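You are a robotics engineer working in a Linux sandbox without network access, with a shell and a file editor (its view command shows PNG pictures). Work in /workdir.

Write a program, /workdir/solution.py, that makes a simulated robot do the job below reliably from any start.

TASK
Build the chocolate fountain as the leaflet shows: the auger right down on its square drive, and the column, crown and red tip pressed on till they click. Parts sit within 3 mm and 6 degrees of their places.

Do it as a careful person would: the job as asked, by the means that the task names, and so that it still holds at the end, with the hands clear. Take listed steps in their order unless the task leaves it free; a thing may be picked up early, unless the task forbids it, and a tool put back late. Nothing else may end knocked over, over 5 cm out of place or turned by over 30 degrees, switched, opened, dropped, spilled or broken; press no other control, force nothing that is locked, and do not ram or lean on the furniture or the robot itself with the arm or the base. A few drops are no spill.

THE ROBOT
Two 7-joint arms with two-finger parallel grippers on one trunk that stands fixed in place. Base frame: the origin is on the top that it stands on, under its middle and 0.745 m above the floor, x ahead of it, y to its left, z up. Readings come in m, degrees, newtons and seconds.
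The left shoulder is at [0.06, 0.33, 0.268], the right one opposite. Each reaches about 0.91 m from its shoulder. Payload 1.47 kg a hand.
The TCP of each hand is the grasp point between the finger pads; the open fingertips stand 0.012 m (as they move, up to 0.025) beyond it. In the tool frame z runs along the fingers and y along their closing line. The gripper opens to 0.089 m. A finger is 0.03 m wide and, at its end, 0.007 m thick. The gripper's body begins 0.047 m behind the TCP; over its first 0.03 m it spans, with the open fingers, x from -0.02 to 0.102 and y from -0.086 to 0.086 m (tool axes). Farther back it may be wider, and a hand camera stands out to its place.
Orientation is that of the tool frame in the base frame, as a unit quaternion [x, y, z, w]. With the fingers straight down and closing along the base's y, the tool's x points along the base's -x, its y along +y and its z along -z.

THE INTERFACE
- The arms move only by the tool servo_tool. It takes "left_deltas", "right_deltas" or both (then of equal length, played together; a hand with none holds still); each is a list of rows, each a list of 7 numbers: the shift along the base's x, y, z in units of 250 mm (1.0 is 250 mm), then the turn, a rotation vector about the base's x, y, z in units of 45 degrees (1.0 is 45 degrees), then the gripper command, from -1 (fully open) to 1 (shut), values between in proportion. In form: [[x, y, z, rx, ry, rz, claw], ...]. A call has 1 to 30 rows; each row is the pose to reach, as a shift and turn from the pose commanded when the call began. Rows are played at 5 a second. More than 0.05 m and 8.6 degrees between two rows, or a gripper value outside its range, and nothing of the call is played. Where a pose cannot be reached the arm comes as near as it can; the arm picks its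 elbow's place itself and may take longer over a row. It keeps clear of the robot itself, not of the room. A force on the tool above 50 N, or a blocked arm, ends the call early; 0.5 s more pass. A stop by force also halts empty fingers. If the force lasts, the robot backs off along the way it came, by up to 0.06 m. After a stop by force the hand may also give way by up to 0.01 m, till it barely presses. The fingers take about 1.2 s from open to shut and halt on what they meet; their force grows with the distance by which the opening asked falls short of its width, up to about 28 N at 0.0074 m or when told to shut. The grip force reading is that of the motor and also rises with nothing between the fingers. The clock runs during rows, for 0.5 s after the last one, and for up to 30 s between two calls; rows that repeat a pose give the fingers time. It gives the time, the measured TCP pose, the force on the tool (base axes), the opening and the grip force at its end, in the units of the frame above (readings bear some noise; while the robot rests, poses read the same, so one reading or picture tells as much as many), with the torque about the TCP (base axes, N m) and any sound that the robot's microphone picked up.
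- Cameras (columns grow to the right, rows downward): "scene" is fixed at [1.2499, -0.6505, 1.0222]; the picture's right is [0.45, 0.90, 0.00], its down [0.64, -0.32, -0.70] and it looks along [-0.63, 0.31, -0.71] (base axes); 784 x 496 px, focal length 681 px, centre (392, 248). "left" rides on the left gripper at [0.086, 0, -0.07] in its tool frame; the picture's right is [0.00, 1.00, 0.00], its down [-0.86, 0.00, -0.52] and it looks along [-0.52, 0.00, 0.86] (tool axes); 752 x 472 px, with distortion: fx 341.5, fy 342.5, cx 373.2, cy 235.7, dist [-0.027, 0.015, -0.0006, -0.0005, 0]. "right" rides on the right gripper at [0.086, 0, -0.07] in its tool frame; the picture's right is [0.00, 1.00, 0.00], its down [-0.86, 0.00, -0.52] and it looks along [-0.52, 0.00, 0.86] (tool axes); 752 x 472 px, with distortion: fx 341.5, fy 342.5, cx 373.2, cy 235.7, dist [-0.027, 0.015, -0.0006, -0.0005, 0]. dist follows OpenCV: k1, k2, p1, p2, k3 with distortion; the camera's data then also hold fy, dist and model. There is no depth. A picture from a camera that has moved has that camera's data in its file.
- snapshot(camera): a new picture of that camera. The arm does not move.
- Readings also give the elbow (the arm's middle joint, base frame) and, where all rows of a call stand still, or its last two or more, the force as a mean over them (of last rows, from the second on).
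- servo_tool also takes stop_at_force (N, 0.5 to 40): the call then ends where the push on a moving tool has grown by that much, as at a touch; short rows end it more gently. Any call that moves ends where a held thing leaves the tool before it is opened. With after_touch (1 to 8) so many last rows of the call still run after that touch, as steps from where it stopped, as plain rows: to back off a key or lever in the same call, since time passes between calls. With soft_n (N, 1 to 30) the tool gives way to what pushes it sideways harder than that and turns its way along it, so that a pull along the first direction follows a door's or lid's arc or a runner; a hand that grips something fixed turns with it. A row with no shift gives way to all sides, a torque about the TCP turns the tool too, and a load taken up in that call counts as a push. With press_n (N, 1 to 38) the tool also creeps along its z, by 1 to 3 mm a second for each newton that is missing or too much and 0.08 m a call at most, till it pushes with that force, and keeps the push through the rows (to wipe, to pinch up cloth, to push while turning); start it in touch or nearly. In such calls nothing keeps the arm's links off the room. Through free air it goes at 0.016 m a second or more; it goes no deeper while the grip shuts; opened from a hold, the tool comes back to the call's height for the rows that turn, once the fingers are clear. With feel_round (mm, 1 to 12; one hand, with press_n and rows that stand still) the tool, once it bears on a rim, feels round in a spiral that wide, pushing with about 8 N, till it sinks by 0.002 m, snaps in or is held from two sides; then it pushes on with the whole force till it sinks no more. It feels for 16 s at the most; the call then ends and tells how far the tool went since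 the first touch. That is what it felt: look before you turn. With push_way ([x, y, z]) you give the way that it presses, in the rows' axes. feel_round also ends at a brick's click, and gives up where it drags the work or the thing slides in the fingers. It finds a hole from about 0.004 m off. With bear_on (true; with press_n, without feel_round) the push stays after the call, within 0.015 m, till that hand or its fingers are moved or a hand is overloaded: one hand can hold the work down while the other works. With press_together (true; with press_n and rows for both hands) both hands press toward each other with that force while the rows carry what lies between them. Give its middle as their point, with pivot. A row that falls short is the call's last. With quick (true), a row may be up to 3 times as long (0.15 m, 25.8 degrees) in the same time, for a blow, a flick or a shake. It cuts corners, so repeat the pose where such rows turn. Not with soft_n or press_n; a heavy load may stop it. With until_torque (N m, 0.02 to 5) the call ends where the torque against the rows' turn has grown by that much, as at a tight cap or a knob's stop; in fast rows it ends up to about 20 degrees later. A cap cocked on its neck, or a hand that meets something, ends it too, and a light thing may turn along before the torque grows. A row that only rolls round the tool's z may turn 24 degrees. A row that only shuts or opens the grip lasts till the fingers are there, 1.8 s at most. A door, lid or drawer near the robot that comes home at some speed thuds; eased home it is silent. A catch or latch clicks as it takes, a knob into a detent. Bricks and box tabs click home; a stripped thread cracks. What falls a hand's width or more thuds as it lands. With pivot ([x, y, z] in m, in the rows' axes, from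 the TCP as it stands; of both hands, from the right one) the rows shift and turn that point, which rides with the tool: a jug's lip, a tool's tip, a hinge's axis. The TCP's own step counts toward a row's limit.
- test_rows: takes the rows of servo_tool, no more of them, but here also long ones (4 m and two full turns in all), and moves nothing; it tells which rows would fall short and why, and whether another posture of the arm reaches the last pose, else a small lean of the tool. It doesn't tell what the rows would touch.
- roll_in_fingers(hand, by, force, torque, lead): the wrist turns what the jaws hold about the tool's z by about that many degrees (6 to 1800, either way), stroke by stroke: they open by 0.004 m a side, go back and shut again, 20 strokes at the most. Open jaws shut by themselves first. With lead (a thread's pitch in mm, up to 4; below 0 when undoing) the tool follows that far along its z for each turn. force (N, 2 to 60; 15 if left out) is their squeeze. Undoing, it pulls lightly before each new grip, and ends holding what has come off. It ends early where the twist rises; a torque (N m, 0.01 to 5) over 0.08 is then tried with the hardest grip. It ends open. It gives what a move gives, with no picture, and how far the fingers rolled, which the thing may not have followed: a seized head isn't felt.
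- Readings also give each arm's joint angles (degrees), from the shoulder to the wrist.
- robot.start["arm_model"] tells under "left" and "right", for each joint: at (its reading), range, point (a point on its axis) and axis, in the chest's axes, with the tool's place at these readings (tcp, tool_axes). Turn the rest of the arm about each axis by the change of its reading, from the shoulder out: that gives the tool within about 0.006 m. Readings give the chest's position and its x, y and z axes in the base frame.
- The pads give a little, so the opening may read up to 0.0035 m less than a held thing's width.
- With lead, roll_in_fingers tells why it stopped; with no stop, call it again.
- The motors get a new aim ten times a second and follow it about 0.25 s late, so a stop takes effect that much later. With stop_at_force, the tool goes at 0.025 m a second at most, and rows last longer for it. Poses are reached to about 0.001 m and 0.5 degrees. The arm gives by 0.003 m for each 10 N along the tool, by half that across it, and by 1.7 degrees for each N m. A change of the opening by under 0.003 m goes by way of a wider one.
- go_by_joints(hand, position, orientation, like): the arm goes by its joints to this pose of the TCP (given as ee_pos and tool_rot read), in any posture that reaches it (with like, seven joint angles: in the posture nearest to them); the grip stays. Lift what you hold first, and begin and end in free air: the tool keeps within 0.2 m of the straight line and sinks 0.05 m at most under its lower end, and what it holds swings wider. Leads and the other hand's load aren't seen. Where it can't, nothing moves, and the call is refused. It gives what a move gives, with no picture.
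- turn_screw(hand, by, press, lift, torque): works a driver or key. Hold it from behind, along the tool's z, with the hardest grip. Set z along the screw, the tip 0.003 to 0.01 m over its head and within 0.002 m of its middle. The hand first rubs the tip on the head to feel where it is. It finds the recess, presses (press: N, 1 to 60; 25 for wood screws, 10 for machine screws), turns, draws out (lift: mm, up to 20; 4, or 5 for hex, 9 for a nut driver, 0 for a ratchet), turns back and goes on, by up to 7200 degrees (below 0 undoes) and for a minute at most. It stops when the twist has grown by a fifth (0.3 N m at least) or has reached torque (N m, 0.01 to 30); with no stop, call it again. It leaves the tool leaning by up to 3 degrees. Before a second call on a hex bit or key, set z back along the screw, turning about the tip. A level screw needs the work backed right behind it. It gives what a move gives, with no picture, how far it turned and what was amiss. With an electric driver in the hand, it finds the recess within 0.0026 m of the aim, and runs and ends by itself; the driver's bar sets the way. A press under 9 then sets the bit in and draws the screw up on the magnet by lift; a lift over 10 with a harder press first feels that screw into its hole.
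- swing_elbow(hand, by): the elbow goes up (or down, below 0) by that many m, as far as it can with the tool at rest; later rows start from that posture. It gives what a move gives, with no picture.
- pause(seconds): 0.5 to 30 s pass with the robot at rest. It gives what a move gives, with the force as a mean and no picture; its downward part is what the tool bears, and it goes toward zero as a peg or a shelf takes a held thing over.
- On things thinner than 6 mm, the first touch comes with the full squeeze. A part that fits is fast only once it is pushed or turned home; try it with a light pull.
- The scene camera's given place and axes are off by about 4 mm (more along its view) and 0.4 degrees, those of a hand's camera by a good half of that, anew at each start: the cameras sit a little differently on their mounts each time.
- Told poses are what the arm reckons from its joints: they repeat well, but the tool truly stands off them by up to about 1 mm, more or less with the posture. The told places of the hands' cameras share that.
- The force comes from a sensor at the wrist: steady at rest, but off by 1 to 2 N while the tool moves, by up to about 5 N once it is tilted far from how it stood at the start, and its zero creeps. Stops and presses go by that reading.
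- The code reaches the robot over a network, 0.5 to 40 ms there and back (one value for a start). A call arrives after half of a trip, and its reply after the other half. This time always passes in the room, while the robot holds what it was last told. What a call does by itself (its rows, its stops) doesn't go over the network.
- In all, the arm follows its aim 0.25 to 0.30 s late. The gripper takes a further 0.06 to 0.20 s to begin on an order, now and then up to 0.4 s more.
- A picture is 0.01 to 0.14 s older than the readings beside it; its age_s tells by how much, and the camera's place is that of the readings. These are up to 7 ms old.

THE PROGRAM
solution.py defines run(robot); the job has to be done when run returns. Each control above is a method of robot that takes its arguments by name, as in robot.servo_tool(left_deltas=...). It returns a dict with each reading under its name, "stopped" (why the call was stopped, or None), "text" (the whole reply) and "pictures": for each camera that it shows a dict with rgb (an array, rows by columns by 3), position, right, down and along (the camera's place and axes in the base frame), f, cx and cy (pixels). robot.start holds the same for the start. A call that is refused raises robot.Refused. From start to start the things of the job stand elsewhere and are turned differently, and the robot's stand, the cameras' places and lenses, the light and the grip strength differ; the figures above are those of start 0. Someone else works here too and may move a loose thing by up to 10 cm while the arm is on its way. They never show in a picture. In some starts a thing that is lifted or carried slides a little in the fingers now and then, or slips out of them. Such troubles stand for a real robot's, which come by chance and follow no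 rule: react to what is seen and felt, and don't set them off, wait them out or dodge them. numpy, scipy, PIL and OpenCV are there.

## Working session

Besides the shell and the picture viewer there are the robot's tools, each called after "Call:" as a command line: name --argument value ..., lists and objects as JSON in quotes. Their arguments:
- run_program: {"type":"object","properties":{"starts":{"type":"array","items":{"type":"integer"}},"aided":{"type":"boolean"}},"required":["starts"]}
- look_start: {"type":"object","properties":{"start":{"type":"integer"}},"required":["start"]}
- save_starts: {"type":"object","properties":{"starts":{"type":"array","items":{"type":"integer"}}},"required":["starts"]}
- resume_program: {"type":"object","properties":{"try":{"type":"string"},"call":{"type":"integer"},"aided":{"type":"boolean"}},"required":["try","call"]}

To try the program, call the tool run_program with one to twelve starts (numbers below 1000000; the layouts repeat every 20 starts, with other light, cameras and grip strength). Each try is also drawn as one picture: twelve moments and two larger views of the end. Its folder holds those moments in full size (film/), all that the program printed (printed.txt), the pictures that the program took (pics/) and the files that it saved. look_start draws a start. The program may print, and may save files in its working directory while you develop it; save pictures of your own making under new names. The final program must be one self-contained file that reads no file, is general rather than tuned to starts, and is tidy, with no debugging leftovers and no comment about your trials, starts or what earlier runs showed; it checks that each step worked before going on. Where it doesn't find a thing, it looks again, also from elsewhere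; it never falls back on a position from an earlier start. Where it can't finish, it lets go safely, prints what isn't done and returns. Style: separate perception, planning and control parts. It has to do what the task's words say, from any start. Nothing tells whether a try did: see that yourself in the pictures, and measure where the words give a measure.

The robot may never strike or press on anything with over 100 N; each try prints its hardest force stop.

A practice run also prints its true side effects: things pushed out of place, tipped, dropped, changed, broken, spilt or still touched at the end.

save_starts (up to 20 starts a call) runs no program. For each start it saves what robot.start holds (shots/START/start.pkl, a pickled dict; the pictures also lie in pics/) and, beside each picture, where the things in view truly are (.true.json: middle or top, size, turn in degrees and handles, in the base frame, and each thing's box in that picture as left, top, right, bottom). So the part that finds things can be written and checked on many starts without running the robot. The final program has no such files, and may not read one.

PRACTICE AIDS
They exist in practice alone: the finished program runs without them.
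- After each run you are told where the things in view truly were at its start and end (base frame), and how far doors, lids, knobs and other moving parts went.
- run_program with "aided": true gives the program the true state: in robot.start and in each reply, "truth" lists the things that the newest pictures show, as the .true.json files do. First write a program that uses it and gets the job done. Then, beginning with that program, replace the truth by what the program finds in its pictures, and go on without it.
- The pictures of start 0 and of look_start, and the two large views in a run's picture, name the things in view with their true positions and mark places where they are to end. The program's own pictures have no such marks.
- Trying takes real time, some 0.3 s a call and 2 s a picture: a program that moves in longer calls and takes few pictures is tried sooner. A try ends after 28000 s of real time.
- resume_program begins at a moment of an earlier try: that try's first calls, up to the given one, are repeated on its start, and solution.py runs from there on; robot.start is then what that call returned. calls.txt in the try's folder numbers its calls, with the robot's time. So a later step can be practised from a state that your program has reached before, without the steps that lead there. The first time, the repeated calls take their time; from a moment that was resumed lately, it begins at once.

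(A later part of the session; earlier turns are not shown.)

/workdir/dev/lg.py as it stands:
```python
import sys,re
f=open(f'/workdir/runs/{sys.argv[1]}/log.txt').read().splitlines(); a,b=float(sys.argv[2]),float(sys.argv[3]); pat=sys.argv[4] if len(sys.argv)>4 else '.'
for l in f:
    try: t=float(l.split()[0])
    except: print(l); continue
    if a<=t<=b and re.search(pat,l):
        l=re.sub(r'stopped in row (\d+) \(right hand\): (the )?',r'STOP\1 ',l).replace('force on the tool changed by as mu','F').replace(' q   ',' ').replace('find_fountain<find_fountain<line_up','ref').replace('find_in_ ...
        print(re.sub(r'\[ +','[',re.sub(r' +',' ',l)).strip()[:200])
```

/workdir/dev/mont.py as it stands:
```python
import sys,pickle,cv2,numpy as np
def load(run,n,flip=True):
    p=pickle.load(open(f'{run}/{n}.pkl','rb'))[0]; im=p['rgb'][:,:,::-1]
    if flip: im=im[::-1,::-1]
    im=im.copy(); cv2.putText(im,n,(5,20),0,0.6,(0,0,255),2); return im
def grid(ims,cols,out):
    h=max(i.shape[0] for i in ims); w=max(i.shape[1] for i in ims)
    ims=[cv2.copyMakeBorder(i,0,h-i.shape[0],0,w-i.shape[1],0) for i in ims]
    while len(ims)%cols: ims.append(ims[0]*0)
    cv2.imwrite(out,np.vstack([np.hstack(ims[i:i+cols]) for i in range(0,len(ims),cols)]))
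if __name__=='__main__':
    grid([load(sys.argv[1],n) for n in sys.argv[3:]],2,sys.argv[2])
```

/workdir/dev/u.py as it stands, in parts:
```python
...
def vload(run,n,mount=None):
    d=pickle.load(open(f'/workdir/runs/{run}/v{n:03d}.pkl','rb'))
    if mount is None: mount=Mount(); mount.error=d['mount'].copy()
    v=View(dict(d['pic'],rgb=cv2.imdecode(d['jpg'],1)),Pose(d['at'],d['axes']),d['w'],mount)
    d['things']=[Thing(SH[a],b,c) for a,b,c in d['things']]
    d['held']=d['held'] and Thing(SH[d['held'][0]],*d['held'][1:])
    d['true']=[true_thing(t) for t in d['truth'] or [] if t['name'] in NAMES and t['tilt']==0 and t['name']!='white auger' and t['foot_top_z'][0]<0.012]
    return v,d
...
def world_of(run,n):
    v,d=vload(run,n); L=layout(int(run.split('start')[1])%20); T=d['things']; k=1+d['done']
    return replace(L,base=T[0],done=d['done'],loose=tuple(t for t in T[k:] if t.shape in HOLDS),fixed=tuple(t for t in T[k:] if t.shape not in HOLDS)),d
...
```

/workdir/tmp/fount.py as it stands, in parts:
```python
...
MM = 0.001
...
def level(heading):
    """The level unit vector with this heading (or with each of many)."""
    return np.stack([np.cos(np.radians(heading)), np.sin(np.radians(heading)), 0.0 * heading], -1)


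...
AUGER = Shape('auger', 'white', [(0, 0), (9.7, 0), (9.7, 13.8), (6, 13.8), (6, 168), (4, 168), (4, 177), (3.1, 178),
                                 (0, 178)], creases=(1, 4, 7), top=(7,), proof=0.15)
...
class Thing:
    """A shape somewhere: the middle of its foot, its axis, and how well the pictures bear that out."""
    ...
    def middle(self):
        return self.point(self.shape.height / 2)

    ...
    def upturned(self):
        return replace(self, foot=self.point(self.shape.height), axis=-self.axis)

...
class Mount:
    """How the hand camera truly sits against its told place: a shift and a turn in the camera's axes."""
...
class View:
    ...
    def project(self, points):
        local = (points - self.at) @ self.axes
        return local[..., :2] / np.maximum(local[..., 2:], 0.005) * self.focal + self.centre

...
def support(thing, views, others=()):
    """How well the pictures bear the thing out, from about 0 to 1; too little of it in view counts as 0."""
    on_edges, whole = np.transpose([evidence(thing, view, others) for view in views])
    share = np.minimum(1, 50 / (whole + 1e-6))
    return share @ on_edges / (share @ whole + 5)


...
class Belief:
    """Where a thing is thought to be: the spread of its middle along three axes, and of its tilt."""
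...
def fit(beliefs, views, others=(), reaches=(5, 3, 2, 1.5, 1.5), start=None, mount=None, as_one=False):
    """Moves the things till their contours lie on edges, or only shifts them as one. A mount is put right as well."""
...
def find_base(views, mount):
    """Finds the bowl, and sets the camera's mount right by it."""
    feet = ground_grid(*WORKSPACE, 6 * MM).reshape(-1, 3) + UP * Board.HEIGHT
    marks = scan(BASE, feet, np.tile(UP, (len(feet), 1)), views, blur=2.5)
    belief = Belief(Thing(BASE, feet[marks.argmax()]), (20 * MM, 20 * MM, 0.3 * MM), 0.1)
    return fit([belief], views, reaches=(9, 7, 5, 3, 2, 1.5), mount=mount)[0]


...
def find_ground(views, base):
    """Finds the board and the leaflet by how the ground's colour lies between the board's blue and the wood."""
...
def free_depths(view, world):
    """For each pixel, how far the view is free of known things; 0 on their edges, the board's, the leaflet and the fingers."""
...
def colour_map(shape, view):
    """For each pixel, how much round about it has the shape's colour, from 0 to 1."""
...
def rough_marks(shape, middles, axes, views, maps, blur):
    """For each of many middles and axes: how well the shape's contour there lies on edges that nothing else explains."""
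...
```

Call:
run_program --starts '[87,97,2001,2004,2025,2030,2052,2076,2118,2159,2170,2181]' --aided true

```text
start 87: the program ran to its end; ended at 410 s after 226 calls; force stops 0; side effects: none; picture: runs/015_start87/film.png
truly, at the start (base frame, m): white auger middle [0.72, -0.085, 0.099], turned 0.0 degrees; brown spacer middle [0.357, -0.289, 0.019], turned 175.0 degrees; large fountain tier middle [0.38, -0.1, 0.023], turned 0.0 degrees; brown spacer middle [0.152, -0.122, 0.009], turned 85.0 degrees; medium fountain tier middle [0.781, -0.291, 0.023], turned -108.0 degrees; brown spacer middle [0.81, -0.163, 0.016], turned -92.0 degrees; small fountain tier middle [0.252, -0.125, 0.023], turned 174.0 degrees; fountain column middle [0.311, -0.235, 0.091], turned -174.0 degrees; copper crown middle [0.645, -0.305, 0.019], turned 0.0 degrees; red auger tip middle [0.678, -0.13, 0.02], turned 45.0 degrees; chocolate fountain base middle [0.49, -0.255, 0.052], turned 0.0 degrees; chocolate fountain leaflet middle [0.511, 0.141, 0.133], turned 4.0 degrees; blue party board middle [0.49, -0.195, 0.028], turned 0.0 degrees
truly, at the end (base frame, m): white auger middle [0.49, -0.254, 0.153], turned -1.0 degrees; brown spacer middle [0.49, -0.255, 0.137], turned 175.0 degrees; large fountain tier middle [0.491, -0.255, 0.115], turned 0.0 degrees; medium fountain tier middle [0.491, -0.255, 0.159], turned -106.0 degrees; brown spacer middle [0.49, -0.255, 0.093], turned -163.0 degrees; small fountain tier middle [0.49, -0.254, 0.203], turned -141.0 degrees; fountain column middle [0.49, -0.255, 0.145], turned -174.0 degrees; copper crown middle [0.49, -0.255, 0.227], turned 0.0 degrees; red auger tip middle [0.49, -0.255, 0.242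], turned 47.0 degrees; chocolate fountain base middle [0.49, -0.255, 0.052], turned 0.0 degrees; chocolate fountain leaflet middle [0.511, 0.141, 0.133], turned 4.0 degrees; blue party board middle [0.49, -0.195, 0.028], turned 0.0 degrees
The fountain is built.
t 410.1 wall 794 looks 47

start 97: the program ran to its end; ended at 641 s after 350 calls; force stops 0; side effects: none; picture: runs/015_start97/film.png
truly, at the start (base frame, m): white auger middle [0.82, -0.085, 0.099], turned 0.0 degrees; brown spacer middle [0.268, -0.274, 0.015], turned 89.0 degrees; large fountain tier middle [0.48, -0.1, 0.023], turned 0.0 degrees; brown spacer middle [0.29, -0.152, 0.019], turned -126.0 degrees; medium fountain tier middle [0.712, -0.101, 0.023], turned -90.0 degrees; brown spacer middle [0.845, 0.001, 0.009], turned -91.0 degrees; small fountain tier middle [0.306, -0.01, 0.018], turned 25.0 degrees; fountain column middle [0.43, -0.281, 0.091], turned -144.0 degrees; copper crown middle [0.774, -0.275, 0.019], turned -45.0 degrees; red auger tip middle [0.724, -0.19, 0.02], turned -114.0 degrees; chocolate fountain leaflet middle [0.583, 0.09, 0.133], turned 0.0 degrees; chocolate fountain base middle [0.59, -0.255, 0.052], turned 0.0 degrees; blue party board middle [0.59, -0.195, 0.028], turned 0.0 degrees
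truly, at the end (base frame, m): white auger middle [0.589, -0.255, 0.153], turned 90.0 degrees; brown spacer middle [0.589, -0.255, 0.137], turned 135.0 degrees; large fountain tier middle [0.59, -0.255, 0.115], turned 75.0 degrees; brown spacer middle [0.589, -0.256, 0.093], turned -156.0 degrees; medium fountain tier middle [0.59, -0.256, 0.159], turned -120.0 degrees; brown spacer middle [0.845, 0.001, 0.009], turned -91.0 degrees; small fountain tier middle [0.306, -0.01, 0.018], turned 25.0 degrees; fountain column middle [0.589, -0.255, 0.145], turned -144.0 degrees; copper crown middle [0.773, -0.275, 0.019], turned -45.0 degrees; red auger tip middle [0.723, -0.19, 0.02], turned -114.0 degrees; chocolate fountain base middle [0.589, -0.255, 0.052], turned 0.0 degrees
Looking again: the column is not in the fingers.
Looking again: the large tier is not in the fingers.
Looking again: the hand met something on its way to the spacer.
Looking again: the hand met something on its way to the spacer.
Looking again: the hand met something on its way to the spacer.
Looking again: the hand met something on its way to the spacer.
Looking again: the hand met something on its way to the spacer.
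Not finished: the hand met something on its way to the spacer. Still to be put on: spacer, small tier, crown, red tip.
t 641.2 wall 1078 looks 69

start 2001: the program ran to its end; ended at 152 s after 74 calls; force stops 0; side effects: none; picture: runs/015_start2001/film.png
truly, at the start (base frame, m): white auger middle [0.82, -0.085, 0.099], turned 0.0 degrees; brown spacer middle [0.311, -0.26, 0.019], turned -165.0 degrees; large fountain tier middle [0.48, -0.1, 0.023], turned 0.0 degrees; brown spacer middle [0.347, -0.172, 0.019], turned 64.0 degrees; medium fountain tier middle [0.702, -0.091, 0.023], turned 74.0 degrees; brown spacer middle [0.731, -0.375, 0.009], turned 118.0 degrees; small fountain tier middle [0.308, -0.018, 0.019], turned 173.0 degrees; fountain column middle [0.37, -0.38, 0.081], turned -67.0 degrees; copper crown middle [0.732, -0.213, 0.019], turned -22.0 degrees; red auger tip middle [0.605, -0.107, 0.02], turned 41.0 degrees; chocolate fountain base middle [0.59, -0.255, 0.052], turned 0.0 degrees; blue party board middle [0.59, -0.195, 0.028], turned 0.0 degrees; chocolate fountain leaflet middle [0.692, 0.104, 0.133], turned 1.0 degrees
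truly, at the end (base frame, m): white auger middle [0.82, -0.085, 0.099], turned 0.0 degrees; brown spacer middle [0.311, -0.26, 0.019], turned -165.0 degrees; large fountain tier middle [0.48, -0.1, 0.023], turned 0.0 degrees; brown spacer middle [0.347, -0.172, 0.019], turned 64.0 degrees; medium fountain tier middle [0.702, -0.091, 0.023], turned 74.0 degrees; brown spacer middle [0.731, -0.375, 0.009], turned 118.0 degrees; small fountain tier middle [0.308, -0.018, 0.019], turned 173.0 degrees; fountain column middle [0.59, -0.255, 0.145], turned -61.0 degrees; copper crown middle [0.356, -0.099, 0.019], turned -97.0 degrees; red auger tip middle [0.605, -0.107, 0.02], turned 41.0 degrees; chocolate fountain base middle [0.59, -0.255, 0.052], turned 0.0 degrees
Looking again: the column is not in the fingers.
Not finished: TEST OVER. Still to be put on: auger, spacer, large tier, spacer, medium tier, spacer, small tier, crown, red tip.
t 151.6 wall 312 looks 19

start 2004: the program ran to its end; ended at 122 s after 59 calls; force stops 0; side effects: none; picture: runs/015_start2004/film.png
truly, at the start (base frame, m): white auger middle [0.72, -0.085, 0.099], turned 0.0 degrees; brown spacer middle [0.157, -0.1, 0.009], turned -157.0 degrees; large fountain tier middle [0.38, -0.1, 0.023], turned 0.0 degrees; brown spacer middle [0.175, -0.196, 0.018], turned 115.0 degrees; medium fountain tier middle [0.644, -0.086, 0.023], turned -1.0 degrees; brown spacer middle [0.768, -0.122, 0.019], turned 169.0 degrees; small fountain tier middle [0.32, -0.216, 0.023], turned 84.0 degrees; fountain column middle [0.216, -0.287, 0.091], turned -62.0 degrees; copper crown middle [0.631, -0.294, 0.019], turned 106.0 degrees; red auger tip middle [0.684, -0.163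, 0.02], turned 33.0 degrees; chocolate fountain leaflet middle [0.47, 0.112, 0.133], turned 1.0 degrees; chocolate fountain base middle [0.49, -0.255, 0.052], turned 0.0 degrees; blue party board middle [0.49, -0.195, 0.028], turned 0.0 degrees
truly, at the end (base frame, m): white auger middle [0.72, -0.085, 0.099], turned 0.0 degrees; brown spacer middle [0.157, -0.1, 0.009], turned -157.0 degrees; large fountain tier middle [0.38, -0.1, 0.023], turned 0.0 degrees; brown spacer middle [0.175, -0.196, 0.018], turned 115.0 degrees; medium fountain tier middle [0.644, -0.086, 0.023], turned -1.0 degrees; brown spacer middle [0.768, -0.122, 0.019], turned 169.0 degrees; small fountain tier middle [0.32, -0.216, 0.023], turned 84.0 degrees; fountain column middle [0.49, -0.255, 0.145], turned -57.0 degrees; copper crown middle [0.631, -0.294, 0.019], turned 106.0 degrees; red auger tip middle [0.684, -0.163, 0.02], turned 33.0 degrees; chocolate fountain base middle [0.49, -0.255, 0.052], turned 0.0 degrees; chocolate fountain leaflet middle [0.47, 0.112, 0.133], turned 1.0 degrees; blue party board middle [0.49, -0.195, 0.028], turned 0.0 degrees
Looking again: the column is not in the fingers.
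Not finished: TEST OVER. Still to be put on: auger, spacer, large tier, spacer, medium tier, spacer, small tier, crown, red tip.
t 122.3 wall 251 looks 16

start 2025: the program ran to its end; ended at 348 s after 150 calls; force stops 0; side effects: none; picture: runs/015_start2025/film.png
truly, at the start (base frame, m): white auger middle [0.82, -0.085, 0.099], turned 0.0 degrees; brown spacer middle [0.587, -0.047, 0.019], turned 122.0 degrees; large fountain tier middle [0.48, -0.1, 0.023], turned 0.0 degrees; brown spacer middle [0.361, -0.37, 0.014], turned 88.0 degrees; medium fountain tier middle [0.68, -0.095, 0.023], turned 0.0 degrees; brown spacer middle [0.885, -0.137, 0.019], turned -64.0 degrees; small fountain tier middle [0.303, -0.139, 0.023], turned 68.0 degrees; fountain column middle [0.346, -0.261, 0.091], turned -73.0 degrees; copper crown middle [0.737, -0.37, 0.014], turned -121.0 degrees; red auger tip middle [0.769, -0.241, 0.02], turned -129.0 degrees; chocolate fountain leaflet middle [0.607, 0.103, 0.133], turned 0.0 degrees; chocolate fountain base middle [0.59, -0.255, 0.052], turned 0.0 degrees; blue party board middle [0.59, -0.195, 0.028], turned 0.0 degrees
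truly, at the end (base frame, m): white auger middle [0.334, -0.173, 0.021], turned 107.0 degrees; brown spacer middle [0.587, -0.047, 0.019], turned 122.0 degrees; large fountain tier middle [0.48, -0.1, 0.023], turned 0.0 degrees; brown spacer middle [0.361, -0.37, 0.014], turned 88.0 degrees; medium fountain tier middle [0.68, -0.095, 0.023], turned 0.0 degrees; brown spacer middle [0.43, -0.223, 0.019], turned -165.0 degrees; small fountain tier middle [0.303, -0.139, 0.023], turned 68.0 degrees; fountain column middle [0.59, -0.255, 0.145], turned -71.0 degrees; copper crown middle [0.737, -0.37, 0.014], turned -121.0 degrees; red auger tip middle [0.769, -0.241, 0.02], turned -129.0 degrees; chocolate fountain base middle [0.59, -0.255, 0.052], turned 0.0 degrees
Looking again: the auger is not in the fingers.
Looking again: the auger is not where it was.
Looking again: no auger is to be seen within reach.
Looking again: no auger is to be seen within reach.
Looking again: the auger is not where it was.
Not finished: the auger is not where it was. Still to be put on: auger, spacer, large tier, spacer, medium tier, spacer, small tier, crown, red tip.
t 348.2 wall 580 looks 36

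start 2030: the program ran to its end; ended at 165 s after 102 calls; force stops 0; side effects: none; picture: runs/015_start2030/film.png
truly, at the start (base frame, m): white auger middle [0.72, -0.085, 0.099], turned 0.0 degrees; brown spacer middle [0.162, -0.241, 0.014], turned 72.0 degrees; large fountain tier middle [0.38, -0.1, 0.023], turned 0.0 degrees; brown spacer middle [0.154, -0.057, 0.009], turned 113.0 degrees; medium fountain tier middle [0.58, -0.095, 0.023], turned 0.0 degrees; brown spacer middle [0.778, -0.136, 0.019], turned 113.0 degrees; small fountain tier middle [0.256, -0.14, 0.023], turned 86.0 degrees; fountain column middle [0.225, -0.274, 0.091], turned 135.0 degrees; copper crown middle [0.645, -0.263, 0.019], turned 112.0 degrees; red auger tip middle [0.674, -0.168, 0.02], turned 65.0 degrees; chocolate fountain base middle [0.49, -0.255, 0.052], turned 0.0 degrees; blue party board middle [0.49, -0.195, 0.028], turned 0.0 degrees; chocolate fountain leaflet middle [0.509, 0.146, 0.133], turned -9.0 degrees
truly, at the end (base frame, m): white auger middle [0.49, -0.255, 0.153], turned -170.0 degrees; brown spacer middle [0.162, -0.241, 0.014], turned 72.0 degrees; large fountain tier middle [0.38, -0.1, 0.023], turned 0.0 degrees; brown spacer middle [0.154, -0.057, 0.009], turned 113.0 degrees; medium fountain tier middle [0.58, -0.095, 0.023], turned 0.0 degrees; brown spacer middle [0.778, -0.136, 0.019], turned 113.0 degrees; small fountain tier middle [0.256, -0.14, 0.023], turned 86.0 degrees; fountain column middle [0.49, -0.255, 0.145], turned 140.0 degrees; copper crown middle [0.645, -0.263, 0.019], turned 112.0 degrees; red auger tip middle [0.674, -0.168, 0.02], turned 65.0 degrees; chocolate fountain base middle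 [0.49, -0.255, 0.052], turned 0.0 degrees; chocolate fountain leaflet middle [0.509, 0.146, 0.133], turned -9.0 degrees; blue party board middle [0.49, -0.195, 0.028], turned 0.0 degrees
Looking again: the auger is not in the fingers.
Not finished: TEST OVER. Still to be put on: spacer, large tier, spacer, medium tier, spacer, small tier, crown, red tip.
t 165.0 wall 312 looks 17

start 2052: the program ran to its end; ended at 197 s after 94 calls; force stops 0; side effects: none; picture: runs/015_start2052/film.png
truly, at the start (base frame, m): white auger middle [0.72, -0.085, 0.099], turned 0.0 degrees; brown spacer middle [0.168, -0.126, 0.015], turned -175.0 degrees; large fountain tier middle [0.306, -0.203, 0.023], turned 173.0 degrees; brown spacer middle [0.206, -0.359, 0.016], turned 126.0 degrees; medium fountain tier middle [0.561, -0.09, 0.023], turned 16.0 degrees; brown spacer middle [0.792, -0.03, 0.015], turned -119.0 degrees; small fountain tier middle [0.283, -0.063, 0.023], turned -72.0 degrees; fountain column middle [0.436, -0.381, 0.081], turned -132.0 degrees; copper crown middle [0.653, -0.259, 0.019], turned 125.0 degrees; red auger tip middle [0.699, -0.153, 0.02], turned 7.0 degrees; chocolate fountain leaflet middle [0.487, 0.105, 0.133], turned -1.0 degrees; chocolate fountain base middle [0.49, -0.255, 0.052], turned 0.0 degrees; blue party board middle [0.49, -0.195, 0.028], turned 0.0 degrees
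truly, at the end (base frame, m): white auger middle [0.49, -0.255, 0.153], turned 0.0 degrees; brown spacer middle [0.49, -0.255, 0.093], turned 157.0 degrees; large fountain tier middle [0.306, -0.203, 0.023], turned 173.0 degrees; brown spacer middle [0.206, -0.359, 0.016], turned 126.0 degrees; medium fountain tier middle [0.561, -0.09, 0.023], turned 16.0 degrees; brown spacer middle [0.792, -0.03, 0.015], turned -119.0 degrees; small fountain tier middle [0.283, -0.063, 0.023], turned -72.0 degrees; fountain column middle [0.49, -0.255, 0.145], turned -132.0 degrees; copper crown middle [0.653, -0.259, 0.019], turned 125.0 degrees; red auger tip middle [0.699, -0.153, 0.02], turned 7.0 degrees; chocolate fountain base middle [0.49, -0.255, 0.052], turned 0.0 degrees; chocolate fountain leaflet middle [0.487, 0.105, 0.133], turned -1.0 degrees; blue party board middle [0.49, -0.195, 0.028], turned 0.0 degrees
Looking again: the spacer is not in the fingers.
Not finished: TEST OVER. Still to be put on: large tier, spacer, medium tier, spacer, small tier, crown, red tip.
t 196.6 wall 368 looks 23

start 2076: the program ran to its end; ended at 203 s after 107 calls; force stops 0; side effects: none; picture: runs/015_start2076/film.png
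truly, at the start (base frame, m): white auger middle [0.72, -0.085, 0.099], turned 0.0 degrees; brown spacer middle [0.34, -0.235, 0.019], turned 0.0 degrees; large fountain tier middle [0.38, -0.1, 0.023], turned 0.0 degrees; brown spacer middle [0.487, -0.036, 0.018], turned 92.0 degrees; medium fountain tier middle [0.591, -0.082, 0.023], turned -152.0 degrees; brown spacer middle [0.71, -0.16, 0.019], turned 21.0 degrees; small fountain tier middle [0.197, -0.124, 0.023], turned 155.0 degrees; fountain column middle [0.24, -0.316, 0.091], turned -21.0 degrees; copper crown middle [0.67, -0.27, 0.019], turned 68.0 degrees; red auger tip middle [0.65, -0.197, 0.02], turned 55.0 degrees; chocolate fountain leaflet middle [0.529, 0.117, 0.133], turned -1.0 degrees; chocolate fountain base middle [0.49, -0.255, 0.052], turned 0.0 degrees; blue party board middle [0.49, -0.195, 0.028], turned 0.0 degrees
truly, at the end (base frame, m): white auger middle [0.49, -0.255, 0.153], turned 0.0 degrees; brown spacer middle [0.34, -0.235, 0.019], turned 0.0 degrees; large fountain tier middle [0.49, -0.255, 0.115], turned 44.0 degrees; brown spacer middle [0.49, -0.255, 0.093], turned 92.0 degrees; medium fountain tier middle [0.591, -0.082, 0.023], turned -152.0 degrees; brown spacer middle [0.71, -0.16, 0.019], turned 21.0 degrees; small fountain tier middle [0.197, -0.124, 0.023], turned 155.0 degrees; fountain column middle [0.49, -0.255, 0.145], turned -22.0 degrees; copper crown middle [0.67, -0.27, 0.019], turned 68.0 degrees; red auger tip middle [0.65, -0.197, 0.02], turned 55.0 degrees; chocolate fountain base middle [0.49, -0.255, 0.052], turned 0.0 degrees; blue party board middle [0.49, -0.195, 0.028], turned 0.0 degrees
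Looking again: the large tier is not in the fingers.
Not finished: TEST OVER. Still to be put on: spacer, medium tier, spacer, small tier, crown, red tip.
t 203.2 wall 382 looks 24

start 2118: the program ran to its end; ended at 304 s after 167 calls; force stops 0; side effects: none; picture: runs/015_start2118/film.png
truly, at the start (base frame, m): white auger middle [0.77, -0.085, 0.099], turned 0.0 degrees; brown spacer middle [0.357, -0.26, 0.019], turned -6.0 degrees; large fountain tier middle [0.43, -0.1, 0.023], turned 0.0 degrees; brown spacer middle [0.272, -0.052, 0.019], turned 27.0 degrees; medium fountain tier middle [0.63, -0.095, 0.023], turned 0.0 degrees; brown spacer middle [0.781, -0.169, 0.019], turned -108.0 degrees; small fountain tier middle [0.291, -0.15, 0.023], turned 99.0 degrees; fountain column middle [0.245, -0.319, 0.091], turned -18.0 degrees; copper crown middle [0.695, -0.305, 0.019], turned 0.0 degrees; red auger tip middle [0.692, -0.218, 0.02], turned -6.0 degrees; chocolate fountain base middle [0.54, -0.255, 0.052], turned 0.0 degrees; blue party board middle [0.54, -0.195, 0.028], turned 0.0 degrees; chocolate fountain leaflet middle [0.639, 0.117, 0.133], turned 6.0 degrees
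truly, at the end (base frame, m): white auger middle [0.54, -0.255, 0.153], turned 1.0 degrees; brown spacer middle [0.54, -0.255, 0.137], turned -5.0 degrees; large fountain tier middle [0.54, -0.256, 0.115], turned 46.0 degrees; brown spacer middle [0.54, -0.255, 0.093], turned 72.0 degrees; medium fountain tier middle [0.541, -0.255, 0.159], turned -14.0 degrees; brown spacer middle [0.781, -0.169, 0.019], turned -108.0 degrees; small fountain tier middle [0.291, -0.15, 0.023], turned 99.0 degrees; fountain column middle [0.54, -0.255, 0.145], turned -17.0 degrees; copper crown middle [0.695, -0.305, 0.019], turned 0.0 degrees; red auger tip middle [0.692, -0.218, 0.02], turned -6.0 degrees; chocolate fountain base middle [0.54, -0.255, 0.052], turned 0.0 degrees
Looking again: the medium tier is not in the fingers.
Not finished: TEST OVER. Still to be put on: spacer, small tier, crown, red tip.
t 303.6 wall 555 looks 35

start 2159: the program ran to its end; ended at 366 s after 212 calls; force stops 0; side effects: none; picture: runs/015_start2159/film.png
truly, at the start (base frame, m): white auger middle [0.82, -0.085, 0.099], turned 0.0 degrees; brown spacer middle [0.335, -0.157, 0.019], turned 88.0 degrees; large fountain tier middle [0.48, -0.1, 0.023], turned 0.0 degrees; brown spacer middle [0.308, -0.285, 0.019], turned 25.0 degrees; medium fountain tier middle [0.718, -0.081, 0.023], turned -82.0 degrees; brown spacer middle [0.756, -0.219, 0.019], turned -85.0 degrees; small fountain tier middle [0.253, -0.048, 0.018], turned -52.0 degrees; fountain column middle [0.415, -0.278, 0.091], turned -135.0 degrees; copper crown middle [0.764, -0.361, 0.016], turned -18.0 degrees; red auger tip middle [0.71, -0.174, 0.02], turned 20.0 degrees; chocolate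 fountain leaflet middle [0.617, 0.146, 0.133], turned 11.0 degrees; chocolate fountain base middle [0.59, -0.255, 0.052], turned 0.0 degrees; blue party board middle [0.59, -0.195, 0.028], turned 0.0 degrees
truly, at the end (base frame, m): white auger middle [0.59, -0.256, 0.153], turned 90.0 degrees; large fountain tier middle [0.59, -0.255, 0.115], turned -14.0 degrees; medium fountain tier middle [0.59, -0.254, 0.159], turned -97.0 degrees; brown spacer middle [0.59, -0.255, 0.181], turned -85.0 degrees; small fountain tier middle [0.59, -0.255, 0.203], turned -84.0 degrees; fountain column middle [0.59, -0.255, 0.145], turned -134.0 degrees; copper crown middle [0.764, -0.361, 0.016], turned -18.0 degrees; red auger tip middle [0.71, -0.174, 0.02], turned 20.0 degrees; chocolate fountain base middle [0.59, -0.255, 0.052], turned 0.0 degrees
Looking again: the small tier is not in the fingers.
Not finished: TEST OVER. Still to be put on: crown, red tip.
t 365.9 wall 713 looks 44

start 2170: the program ran to its end; ended at 423 s after 249 calls; force stops 0; side effects: none; picture: runs/015_start2170/film.png
truly, at the start (base frame, m): white auger middle [0.72, -0.085, 0.099], turned 0.0 degrees; brown spacer middle [0.162, -0.241, 0.014], turned 72.0 degrees; large fountain tier middle [0.38, -0.1, 0.023], turned 0.0 degrees; brown spacer middle [0.154, -0.057, 0.009], turned 113.0 degrees; medium fountain tier middle [0.58, -0.095, 0.023], turned 0.0 degrees; brown spacer middle [0.778, -0.136, 0.019], turned 113.0 degrees; small fountain tier middle [0.256, -0.14, 0.023], turned 86.0 degrees; fountain column middle [0.225, -0.274, 0.091], turned 135.0 degrees; copper crown middle [0.645, -0.263, 0.019], turned 112.0 degrees; red auger tip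 middle [0.674, -0.168, 0.02], turned 65.0 degrees; chocolate fountain leaflet middle [0.509, 0.146, 0.133], turned -9.0 degrees; chocolate fountain base middle [0.49, -0.255, 0.052], turned 0.0 degrees; blue party board middle [0.49, -0.195, 0.028], turned 0.0 degrees
truly, at the end (base frame, m): white auger middle [0.49, -0.255, 0.153], turned 1.0 degrees; brown spacer middle [0.49, -0.255, 0.181], turned 26.0 degrees; large fountain tier middle [0.49, -0.255, 0.115], turned 0.0 degrees; medium fountain tier middle [0.49, -0.255, 0.159], turned 0.0 degrees; brown spacer middle [0.49, -0.254, 0.137], turned 97.0 degrees; small fountain tier middle [0.49, -0.254, 0.203], turned 34.0 degrees; fountain column middle [0.49, -0.255, 0.145], turned 135.0 degrees; copper crown middle [0.49, -0.255, 0.227], turned 97.0 degrees; red auger tip middle [0.674, -0.168, 0.02], turned 65.0 degrees; chocolate fountain base middle [0.49, -0.255, 0.052], turned 0.0 degrees; chocolate fountain leaflet middle [0.509, 0.146, 0.133], turned -9.0 degrees; blue party board middle [0.49, -0.195, 0.028], turned 0.0 degrees
Looking again: the small tier is not in the fingers.
Looking again: the crown is not in the fingers.
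Looking again: the crown is not in the fingers.
Not finished: TEST OVER. Still to be put on: red tip.
t 423.2 wall 792 looks 61

start 2181: the program ran to its end; ended at 488 s after 281 calls; force stops 0; side effects: none; picture: runs/015_start2181/film.png
truly, at the start (base frame, m): white auger middle [0.82, -0.085, 0.099], turned 0.0 degrees; brown spacer middle [0.311, -0.26, 0.019], turned -165.0 degrees; large fountain tier middle [0.48, -0.1, 0.023], turned 0.0 degrees; brown spacer middle [0.347, -0.172, 0.019], turned 64.0 degrees; medium fountain tier middle [0.702, -0.091, 0.023], turned 74.0 degrees; brown spacer middle [0.731, -0.375, 0.009], turned 118.0 degrees; small fountain tier middle [0.308, -0.018, 0.019], turned 173.0 degrees; fountain column middle [0.37, -0.38, 0.081], turned -67.0 degrees; copper crown middle [0.732, -0.213, 0.019], turned -22.0 degrees; red auger tip middle [0.605, -0.107, 0.02], turned 41.0 degrees; chocolate fountain base middle [0.59, -0.255, 0.052], turned 0.0 degrees; blue party board middle [0.59, -0.195, 0.028], turned 0.0 degrees; chocolate fountain leaflet middle [0.692, 0.104, 0.133], turned 1.0 degrees
truly, at the end (base frame, m): white auger middle [0.59, -0.255, 0.153], turned 89.0 degrees; brown spacer middle [0.59, -0.255, 0.093], turned -180.0 degrees; large fountain tier middle [0.59, -0.255, 0.115], turned 0.0 degrees; brown spacer middle [0.59, -0.255, 0.181], turned 95.0 degrees; medium fountain tier middle [0.59, -0.255, 0.159], turned 45.0 degrees; brown spacer middle [0.591, -0.255, 0.137], turned 118.0 degrees; small fountain tier middle [0.59, -0.255, 0.203], turned 97.0 degrees; fountain column middle [0.59, -0.255, 0.145], turned -66.0 degrees; copper crown middle [0.59, -0.255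, 0.227], turned -142.0 degrees; red auger tip middle [0.59, -0.255, 0.242], turned 51.0 degrees; chocolate fountain base middle [0.59, -0.255, 0.052], turned 0.0 degrees
Looking again: the red tip is not in the fingers.
The fountain is built.
t 487.9 wall 871 looks 54
```

```bash
cd /workdir && cp -r src src_v4 && cat tmp/drops10.txt | cut -c1-120; grep -n "SETBACK\|FORCED\|thud" runs/015_start97/log.txt runs/015_start2025/log.txt runs/015_start2170/log.txt | cut -c1-210
```

```text
013_start1000 done 0 views 10
  up spacer0.80 e2.8 tt0, spacer0.80 e2.3 tt0, spacer0.73 e1.7 tt180, large tier0.69 e1.6 tt0, medium tier0.68 e2.6 tt0,
  FALLEN column 14s [([667, -766, -730], 90)]
       @[582, -2, 15] t89 s0.48 e1070.7 tt90 mark 0.33 False
       @[582, -2, 15] t91 s0.47 e1070.7 tt90 mark 0.34 False
  FALLEN auger 14s []
  FALLEN crown 11s []
       @[568, -287, 102] t1 s0.81 e2.6 tt0 mark 0.72 True
       @[950, 65, 15] t32 s0.44 e526.0 tt0 mark 0.37 True
  FALLEN red tip 11s [([521, -267, 74], 0)]
       @[520, -269, 73] t1 s0.63 e2.5 tt0 mark 0.51 True
       @[519, -269, 72] t103 s0.47 e3.4 tt0 mark 0.36 True
013_start1002 done 3 views 10
  up spacer0.79 e1.0 tt0, crown0.75 e2.1 tt33, small tier0.66 e1.5 tt0, large tier0.54 e1.5 tt175
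  FALLEN medium tier 14s []
       @[623, -197, 109] t7 s0.70 e1.3 tt7 mark 0.63 True
       @[623, -198, 109] t173 s0.21 e2.0 tt7 mark 0.20 False
  FALLEN spacer 12s [([549, -277, 84], 90)]
       @[550, -277, 84] t90 s0.58 e1.5 tt90 mark 0.54 True
       @[550, -277, 84] t90 s0.58 e1.4 tt90 mark 0.54 True
  FALLEN red tip 10s [([552, -101, 19], 90)]
       @[716, -354, 14] t93 s0.40 e302.1 tt90 mark 0.13 False
       @[712, -350, 15] t124 s0.33 e297.2 tt90 mark 0.05 False
013_start1003 done 5 views 10
  up crown0.88 e1.3 tt0, spacer0.75 e1.0 tt0, medium tier0.70 e1.1 tt0, small tier0.70 e1.6 tt0
  FALLEN red tip 12s [([595, -194, 19], 90)]
       @[594, -195, 22] t77 s0.49 e4.3 tt90 mark 0.34 True
       @[594, -196, 17] t86 s0.44 e3.1 tt90 mark 0.39 True
runs/015_start97/log.txt:42: 59.4 #24 SETBACK the column is not in the fingers
runs/015_start97/log.txt:185:241.9 #123 SETBACK the large tier is not in the fingers
runs/015_start97/log.txt:310:400.7 #207 SETBACK the hand met something on its way to the spacer
runs/015_start97/log.txt:354:455.5 #240 SETBACK the hand met something on its way to the spacer
runs/015_start97/log.txt:399:515.5 #274 SETBACK the hand met something on its way to the spacer
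runs/015_start97/log.txt:447:572.8 #311 SETBACK the hand met something on its way to the spacer
runs/015_start97/log.txt:492:631.2 #345 SETBACK the hand met something on its way to the spacer
runs/015_start2025/log.txt:102:135.7 #70 FORCED DROP auger near [ 366.4 -150.7  240. ]
runs/015_start2025/log.txt:103:139.7 #71 follow<travel<hover [ 360.1 -150.   417.6] [-16.1  30.5  -0. ] F [ 0.5 -0.2  0. ] w19.5 q [22, -39, 16, 127, -14, 72, -125]  foot[ 366.5 -151.9  239.4]  HEARD thud
runs/015_start2025/log.txt:107:143.7 #74 SETBACK the auger is not in the fingers
runs/015_start2025/log.txt:147:194.4 #95 SETBACK the auger is not where it was
runs/015_start2025/log.txt:181:217.2 #112 SETBACK no auger is to be seen within reach
runs/015_start2025/log.txt:213:256.6 #127 SETBACK no auger is to be seen within reach
runs/015_start2025/log.txt:252:333.4 #147 SETBACK the auger is not where it was
runs/015_start2170/log.txt:235:272.6 #155 SETBACK the small tier is not in the fingers
runs/015_start2170/log.txt:295:337.1 #195 SETBACK the crown is not in the fingers
runs/015_start2170/log.txt:326:369.3 #216 FORCED DROP crown near [ 614.9 -250.4  162.7]
runs/015_start2170/log.txt:331:376.1 #220 SETBACK the crown is not in the fingers
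```

```bash
cd /workdir && python dev/lg.py 015_start97 378 402 | cut -c1-200; grep -n "STOP\|stopped in" runs/015_start97/log.txt | tail -5 | cut -c1-220; python dev/lg.py 015_start2025 143 348 'fallen|auger|HOVER|SETBACK|LOOK.*sight' | cut -c1-200
```

```text
382.7 #194 follow<travel<hover [531.2 -88.7 340.3] [118.5 47.4 1.4] F [1.2 0.9 -1.2] w52.1 q [-129, -31, 118, 80, 65, 114, 57]
384.6 #195 follow<travel<hover [677.7 -24.9 334.8] [72.4 46.8 0.4] F [0.6 0.6 -0.9] w52.1 q [-120, -38, 113, 81, 82, 76, 92]
385.9 #196 raise_elbow<follow<travel [678.1 -25.8 335. ] [72.5 46.9 0.2] F [1. 0.2 -1.3] w52.1 q [-135, -27, 141, 82, 66, 64, 94]
387.1 #197 follow<travel<hover [752.8 6.4 331. ] [48.4 46.6 1.2] F [0.7 -0.2 -1.1] w52.1 q [-131, -39, 138, 70, 65, 48, 120]
388.1 #198 raise_elbow<follow<travel [753.2 6.3 330.9] [48.4 46.7 1. ] F [0.6 0.1 -1.3] w52.1 q [-137, -36, 147, 71, 58, 44, 122]
389.2 #199 follow<travel<hover [786. 14.2 297.2] [41.9 46.1 1.2] F [-0.2 0.5 -1.5] w52.1 q [-138, -45, 148, 64, 57, 40, 130]
390.4 #200 follow<travel<hover [811.7 2.5 194.6] [44.4 43.9 1.2] F [0.6 -0.1 -0.7] w52.1 q [-143, -56, 151, 58, 64, 39, 121]
391.4 #201 raise_elbow<follow<travel [811.8 1.9 192.3] [44.5 43.6 0.9] F [0.5 0.1 -1.2] w52.1 q [-147, -55, 158, 58, 57, 36, 123]
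393.4 #202 follow<travel<hover [837.6 -8.9 95. ] [47.5 41.9 1.3] F [0.6 0. -1.5] w52.1 q [-149, -74, 148, 40, 71, 43, 118]
394.4 #203 raise_elbow<follow<travel [837.4 -8. 95.2] [47.6 42.1 1.2] F [0.6 0.2 -1.2] w52.1 q [-153, -72, 160, 41, 59, 39, 120]
396.0 #204 follow<travel<hover [836.5 -9.5 90.1] [47.8 41.5 1. ] F [0.6 0.3 -1.1] w52.1 q [-153, -72, 160, 41, 59, 39, 120]
396.0 #204 HOVER take k 0 merit -0.25 slack -0.7
396.0 #205 LOOK 43 sight<take
396.0 #205 locate sight<take spacer@[843.6 0.5 -1.5] t0.3 s0.63 err[-1.4 -0.5 -1.5] tt0 moved [1.7 3.2 -1.5] 0.3deg
397.1 #206 move<take [838. -5.2 92.9] [47.2 41.9 1.2] F [0.5 0.3 -1.1] w52.1
400.7 #207 feel<take [838.4 -4.9 34. ] [48. 41.7 0.9] F [1.1 0.9 -0.7] w52.1 STOP12 F
400.7 #207 SETBACK the hand met something on its way to the spacer
402.0 #208 move<come_out<start_afresh [839.2 -5.4 93.2] [47.9 41.8 1. ] F [0.4 0.3 -0.8] w52.1
309:400.7 #207 feel<take [838.4  -4.9  34. ] [48.  41.7  0.9] F [ 1.1  0.9 -0.7] w52.1 q   stopped in row 12 (right hand): the force on the tool changed by as mu 
353:455.5 #240 feel<take [838.3  -6.6  36.1] [46.9 41.2  1.4] F [ 1.9  1.5 -0.5] w52.1 q   stopped in row 11 (right hand): the force on the tool changed by as mu 
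398:515.5 #274 feel<take [837.   -7.2  38.6] [47.  42.1  1.3] F [ 2.   2.3 -1.3] w52.1 q   stopped in row 12 (right hand): the force on the tool changed by as mu 
446:572.8 #311 feel<take [838.3  -5.8  34.6] [48.6 42.   1. ] F [ 1.   1.3 -0.1] w52.1 q   stopped in row 2 (right hand): the force on the tool changed by as muc 
491:631.2 #345 feel<take [837.3  -5.7  36.4] [46.8 41.6  1.1] F [ 0.7  0.3 -0.6] w52.1 q   stopped in row 2 (right hand): the force on the tool changed by as muc 
143.7 #74 SETBACK the auger is not in the fingers
165.1 #89 locate find_on_fountain<find_on_fountain<take_stock auger@[590.6 -256.5 54.2] t0.2 s0.07 err[256.5 -83.8 122.2] tt90 moved [-0.2 -0.8 -9.8] 0.2deg
165.1 #89 on fountain auger False
165.1 #89 fallen auger auger@[1046.4 -51.5 5. ] t83.7 s0.55 err[624.4 112.6 -6.2] tt90
165.1 #89 auger@[1046.6 -51.4 5. ] t83.7 s0.53 err[624.6 112.7 -6.3] tt90
194.4 #94 HOVER take k 0 merit -0.18 slack 0.5
194.4 #95 LOOK 20 sight<take
194.4 #95 locate sight<take auger@[1046.7 -57.9 4.8] t83.6 s0.08 err[624.4 109.6 -6.3] tt90 moved [-0.2 -3.1 -0. ] 2.2deg
194.4 #95 SETBACK the auger is not where it was
217.2 #112 locate find_on_fountain<find_on_fountain<take_stock auger@[591.1 -256.3 52.5] t0.3 s0.09 err[256.9 -82.9 120.5] tt90 moved [-0.1 0.6 -11.5] 0.3deg
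217.2 #112 on fountain auger False
217.2 #112 fallen auger auger@[1046. -71. 33.5] t95.8 s0.56 err[625. 118.4 3.5] tt90
217.2 #112 auger@[1045.3 -71.5 34.2] t96.1 s0.53 err[624.4 118.3 3.8] tt90
217.2 #112 SETBACK no auger is to be seen within reach
256.6 #127 locate find_on_fountain<find_on_fountain<take_stock auger@[590.7 -256.1 52.3] t0.5 s0.04 err[256.2 -82.4 120.3] tt90 moved [-0.9 1.2 -11.7] 0.5deg
256.6 #127 on fountain auger False
256.6 #127 fallen auger auger@[862. -59.9 16.7] t91.7 s0.56 err[617. 113.2 -6.9] tt90
256.6 #127 auger@[862.7 -60.1 17.1] t92.0 s0.45 err[617.7 113.6 -7. ] tt90
256.6 #127 SETBACK no auger is to be seen within reach
296.2 #142 locate find_on_fountain<find_on_fountain<take_stock auger@[590.3 -256.6 55.8] t0.8 s0.10 err[255.6 -84.6 123.8] tt90 moved [-1.3 -1.6 -8.2] 0.8deg
296.2 #142 on fountain auger False
296.2 #142 fallen auger auger@[1006.3 -77.6 50.2] t91.5 s0.61 err[583.6 101. 26.9] tt90
296.2 #142 auger@[1006.5 -77.5 50. ] t91.4 s0.56 err[583.7 101.2 26.9] tt90
333.4 #146 HOVER take k 0 merit -0.20 slack -1.5
333.4 #147 LOOK 36 sight<take
333.4 #147 locate sight<take auger@[1007.1 -76.7 48.3] t90.2 s0.12 err[584.4 103.5 26.9] tt90 moved [0.8 2.2 0. ] 1.5deg
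333.4 #147 SETBACK the auger is not where it was
```

```bash
cd /workdir && cat > tmp/a1.py <<'E'
import sys; sys.path.insert(0,'/workdir/dev')
from u import *
run='015_start2025'; ims=[]
for n in range(10,20):
    v,d=vload(run,n); tr=[t for t in d['truth'] if t['name']=='white auger']
    m=np.array([0.334,-0.173,0.021]); c=v.project(m)
    if (c>0).all() and (c<v.size).all() and d['who'].startswith('survey'):
        im=v.rgb[...,::-1].astype(np.uint8); f=2.0; h=105
        ims.append(cv2.warpAffine(im,np.array([[f,0,-(c[0]-h)*f],[0,f,-(c[1]-h)*f]]),(420,420),flags=cv2.INTER_CUBIC)[::-1,::-1]); print(n,c,tr[:1])
ims=(ims+[0*ims[0]]*6)[:6]
cv2.imwrite('tmp/a1.png',np.vstack([np.hstack(ims[:3]),np.hstack(ims[3:6])]))
E
OMP_NUM_THREADS=1 python tmp/a1.py | cut -c1-330
```

```text
15 [402.86 357.55] [{'name': 'white auger', 'centre': [0.334, -0.173, 0.021], 'size': [0.023, 0.023, 0.178], 'yaw': 107.0, 'tilt': 90, 'foot_top_z': [0.007, 0.035]}]
16 [615.33 344.58] [{'name': 'white auger', 'centre': [0.334, -0.173, 0.021], 'size': [0.023, 0.023, 0.178], 'yaw': 107.0, 'tilt': 90, 'foot_top_z': [0.007, 0.035]}]
17 [518.82 152.09] [{'name': 'white auger', 'centre': [0.334, -0.173, 0.021], 'size': [0.023, 0.023, 0.178], 'yaw': 107.0, 'tilt': 90, 'foot_top_z': [0.007, 0.035]}]
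18 [367.83 213.93] [{'name': 'white auger', 'centre': [0.334, -0.173, 0.021], 'size': [0.023, 0.023, 0.178], 'yaw': 107.0, 'tilt': 90, 'foot_top_z': [0.007, 0.035]}]
19 [403.99 171.08] [{'name': 'white auger', 'centre': [0.334, -0.173, 0.021], 'size': [0.023, 0.023, 0.178], 'yaw': 107.0, 'tilt': 90, 'foot_top_z': [0.007, 0.035]}]
```

View /workdir/tmp/a1.png

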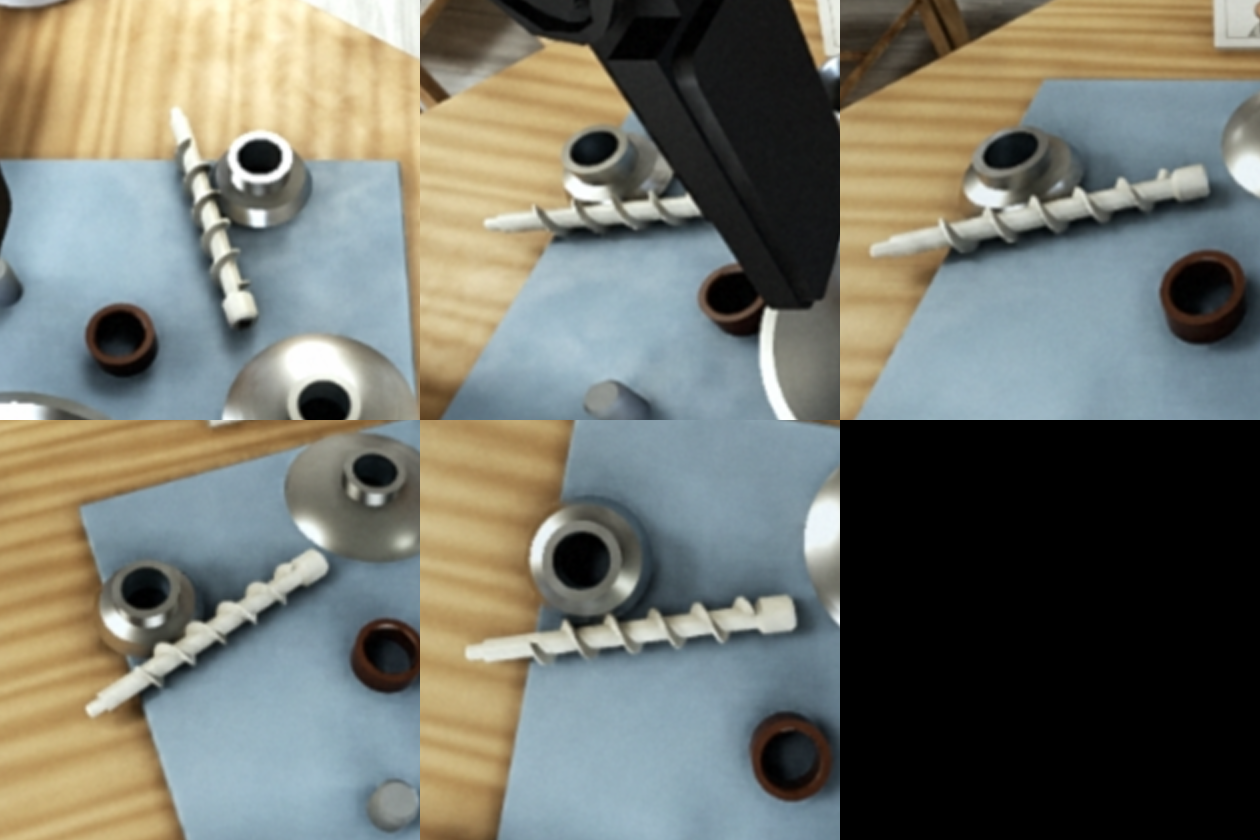

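```bash
cd /workdir && cat > tmp/a2.py <<'E'
import sys; sys.path.insert(0,'/workdir/dev')
from u import *
run='015_start2025'; print([(n,vload(run,n)[1]['who'][:6]) for n in range(9,22)])
m=Mount(); V0=[vload(run,k,m)[0] for k in range(1,6)]; b=find_base(V0,m); board,leaf=find_ground(V0,b)
w,d=world_of(run,20); w=replace(w,board=board,leaflet=leaf,loose=tuple(t for t in w.loose if t.shape is not AUGER))
V=[vload(run,n)[0] for n in range(15,20)]
m=np.array([0.335,-0.173,0.021]); best=[]
for h in range(0,360,3):
    ax=level(float(h)); t=Thing(AUGER,m-ax*0.089,ax); best.append((support(t,V,w.things),h,t))
s,h,t=max(best,key=lambda x:x[0]); t=fit([Belief(t,(5*MM,)*3,10)],V,w.things,reaches=(4,3,2,1.5))[0]
maps=[(free_depths(v,w),colour_map(AUGER,v)) for v in V]
print(h,t.middle,t.axis,t.support,[rough_marks(AUGER,t.middle[None],t.axis[None],V,maps,b) for b in (2.5,1.5,1.0)],fit([Belief(t.upturned(),(5*MM,)*3,10)],V,w.things,reaches=(4,3,2,1.5))[0].support)
pickle.dump((t.foot,t.axis),open('tmp/aug.pkl','wb'))
ims=[]
for k in (0,2,4):
    v=V[k]; im=v.rgb[...,::-1].astype(np.uint8); mp=np.dstack([255*maps[k][1],255*maps[k][1],120*(maps[k][0]==0)]).astype(np.uint8)
    ims.append(cv2.resize(np.hstack([im[::-1,::-1],mp[::-1,::-1]]),None,fx=0.7,fy=0.7))
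cv2.imwrite('tmp/a1.png',np.vstack(ims))
E
OMP_NUM_THREADS=1 python tmp/a2.py | cut -c1-400
```

```text
[(9, 'sight<'), (10, 'sight<'), (11, 'line_u'), (12, 'put_on'), (13, 'sight<'), (14, 'sight<'), (15, 'survey'), (16, 'survey'), (17, 'survey'), (18, 'survey'), (19, 'survey'), (20, 'sight<'), (21, 'survey')]
198 [ 0.33 -0.17  0.02] [-0.96 -0.29 -0.  ] 0.5141034014420091 [array([0.32]), array([0.36]), array([0.37])] 0.3983793747415366
```

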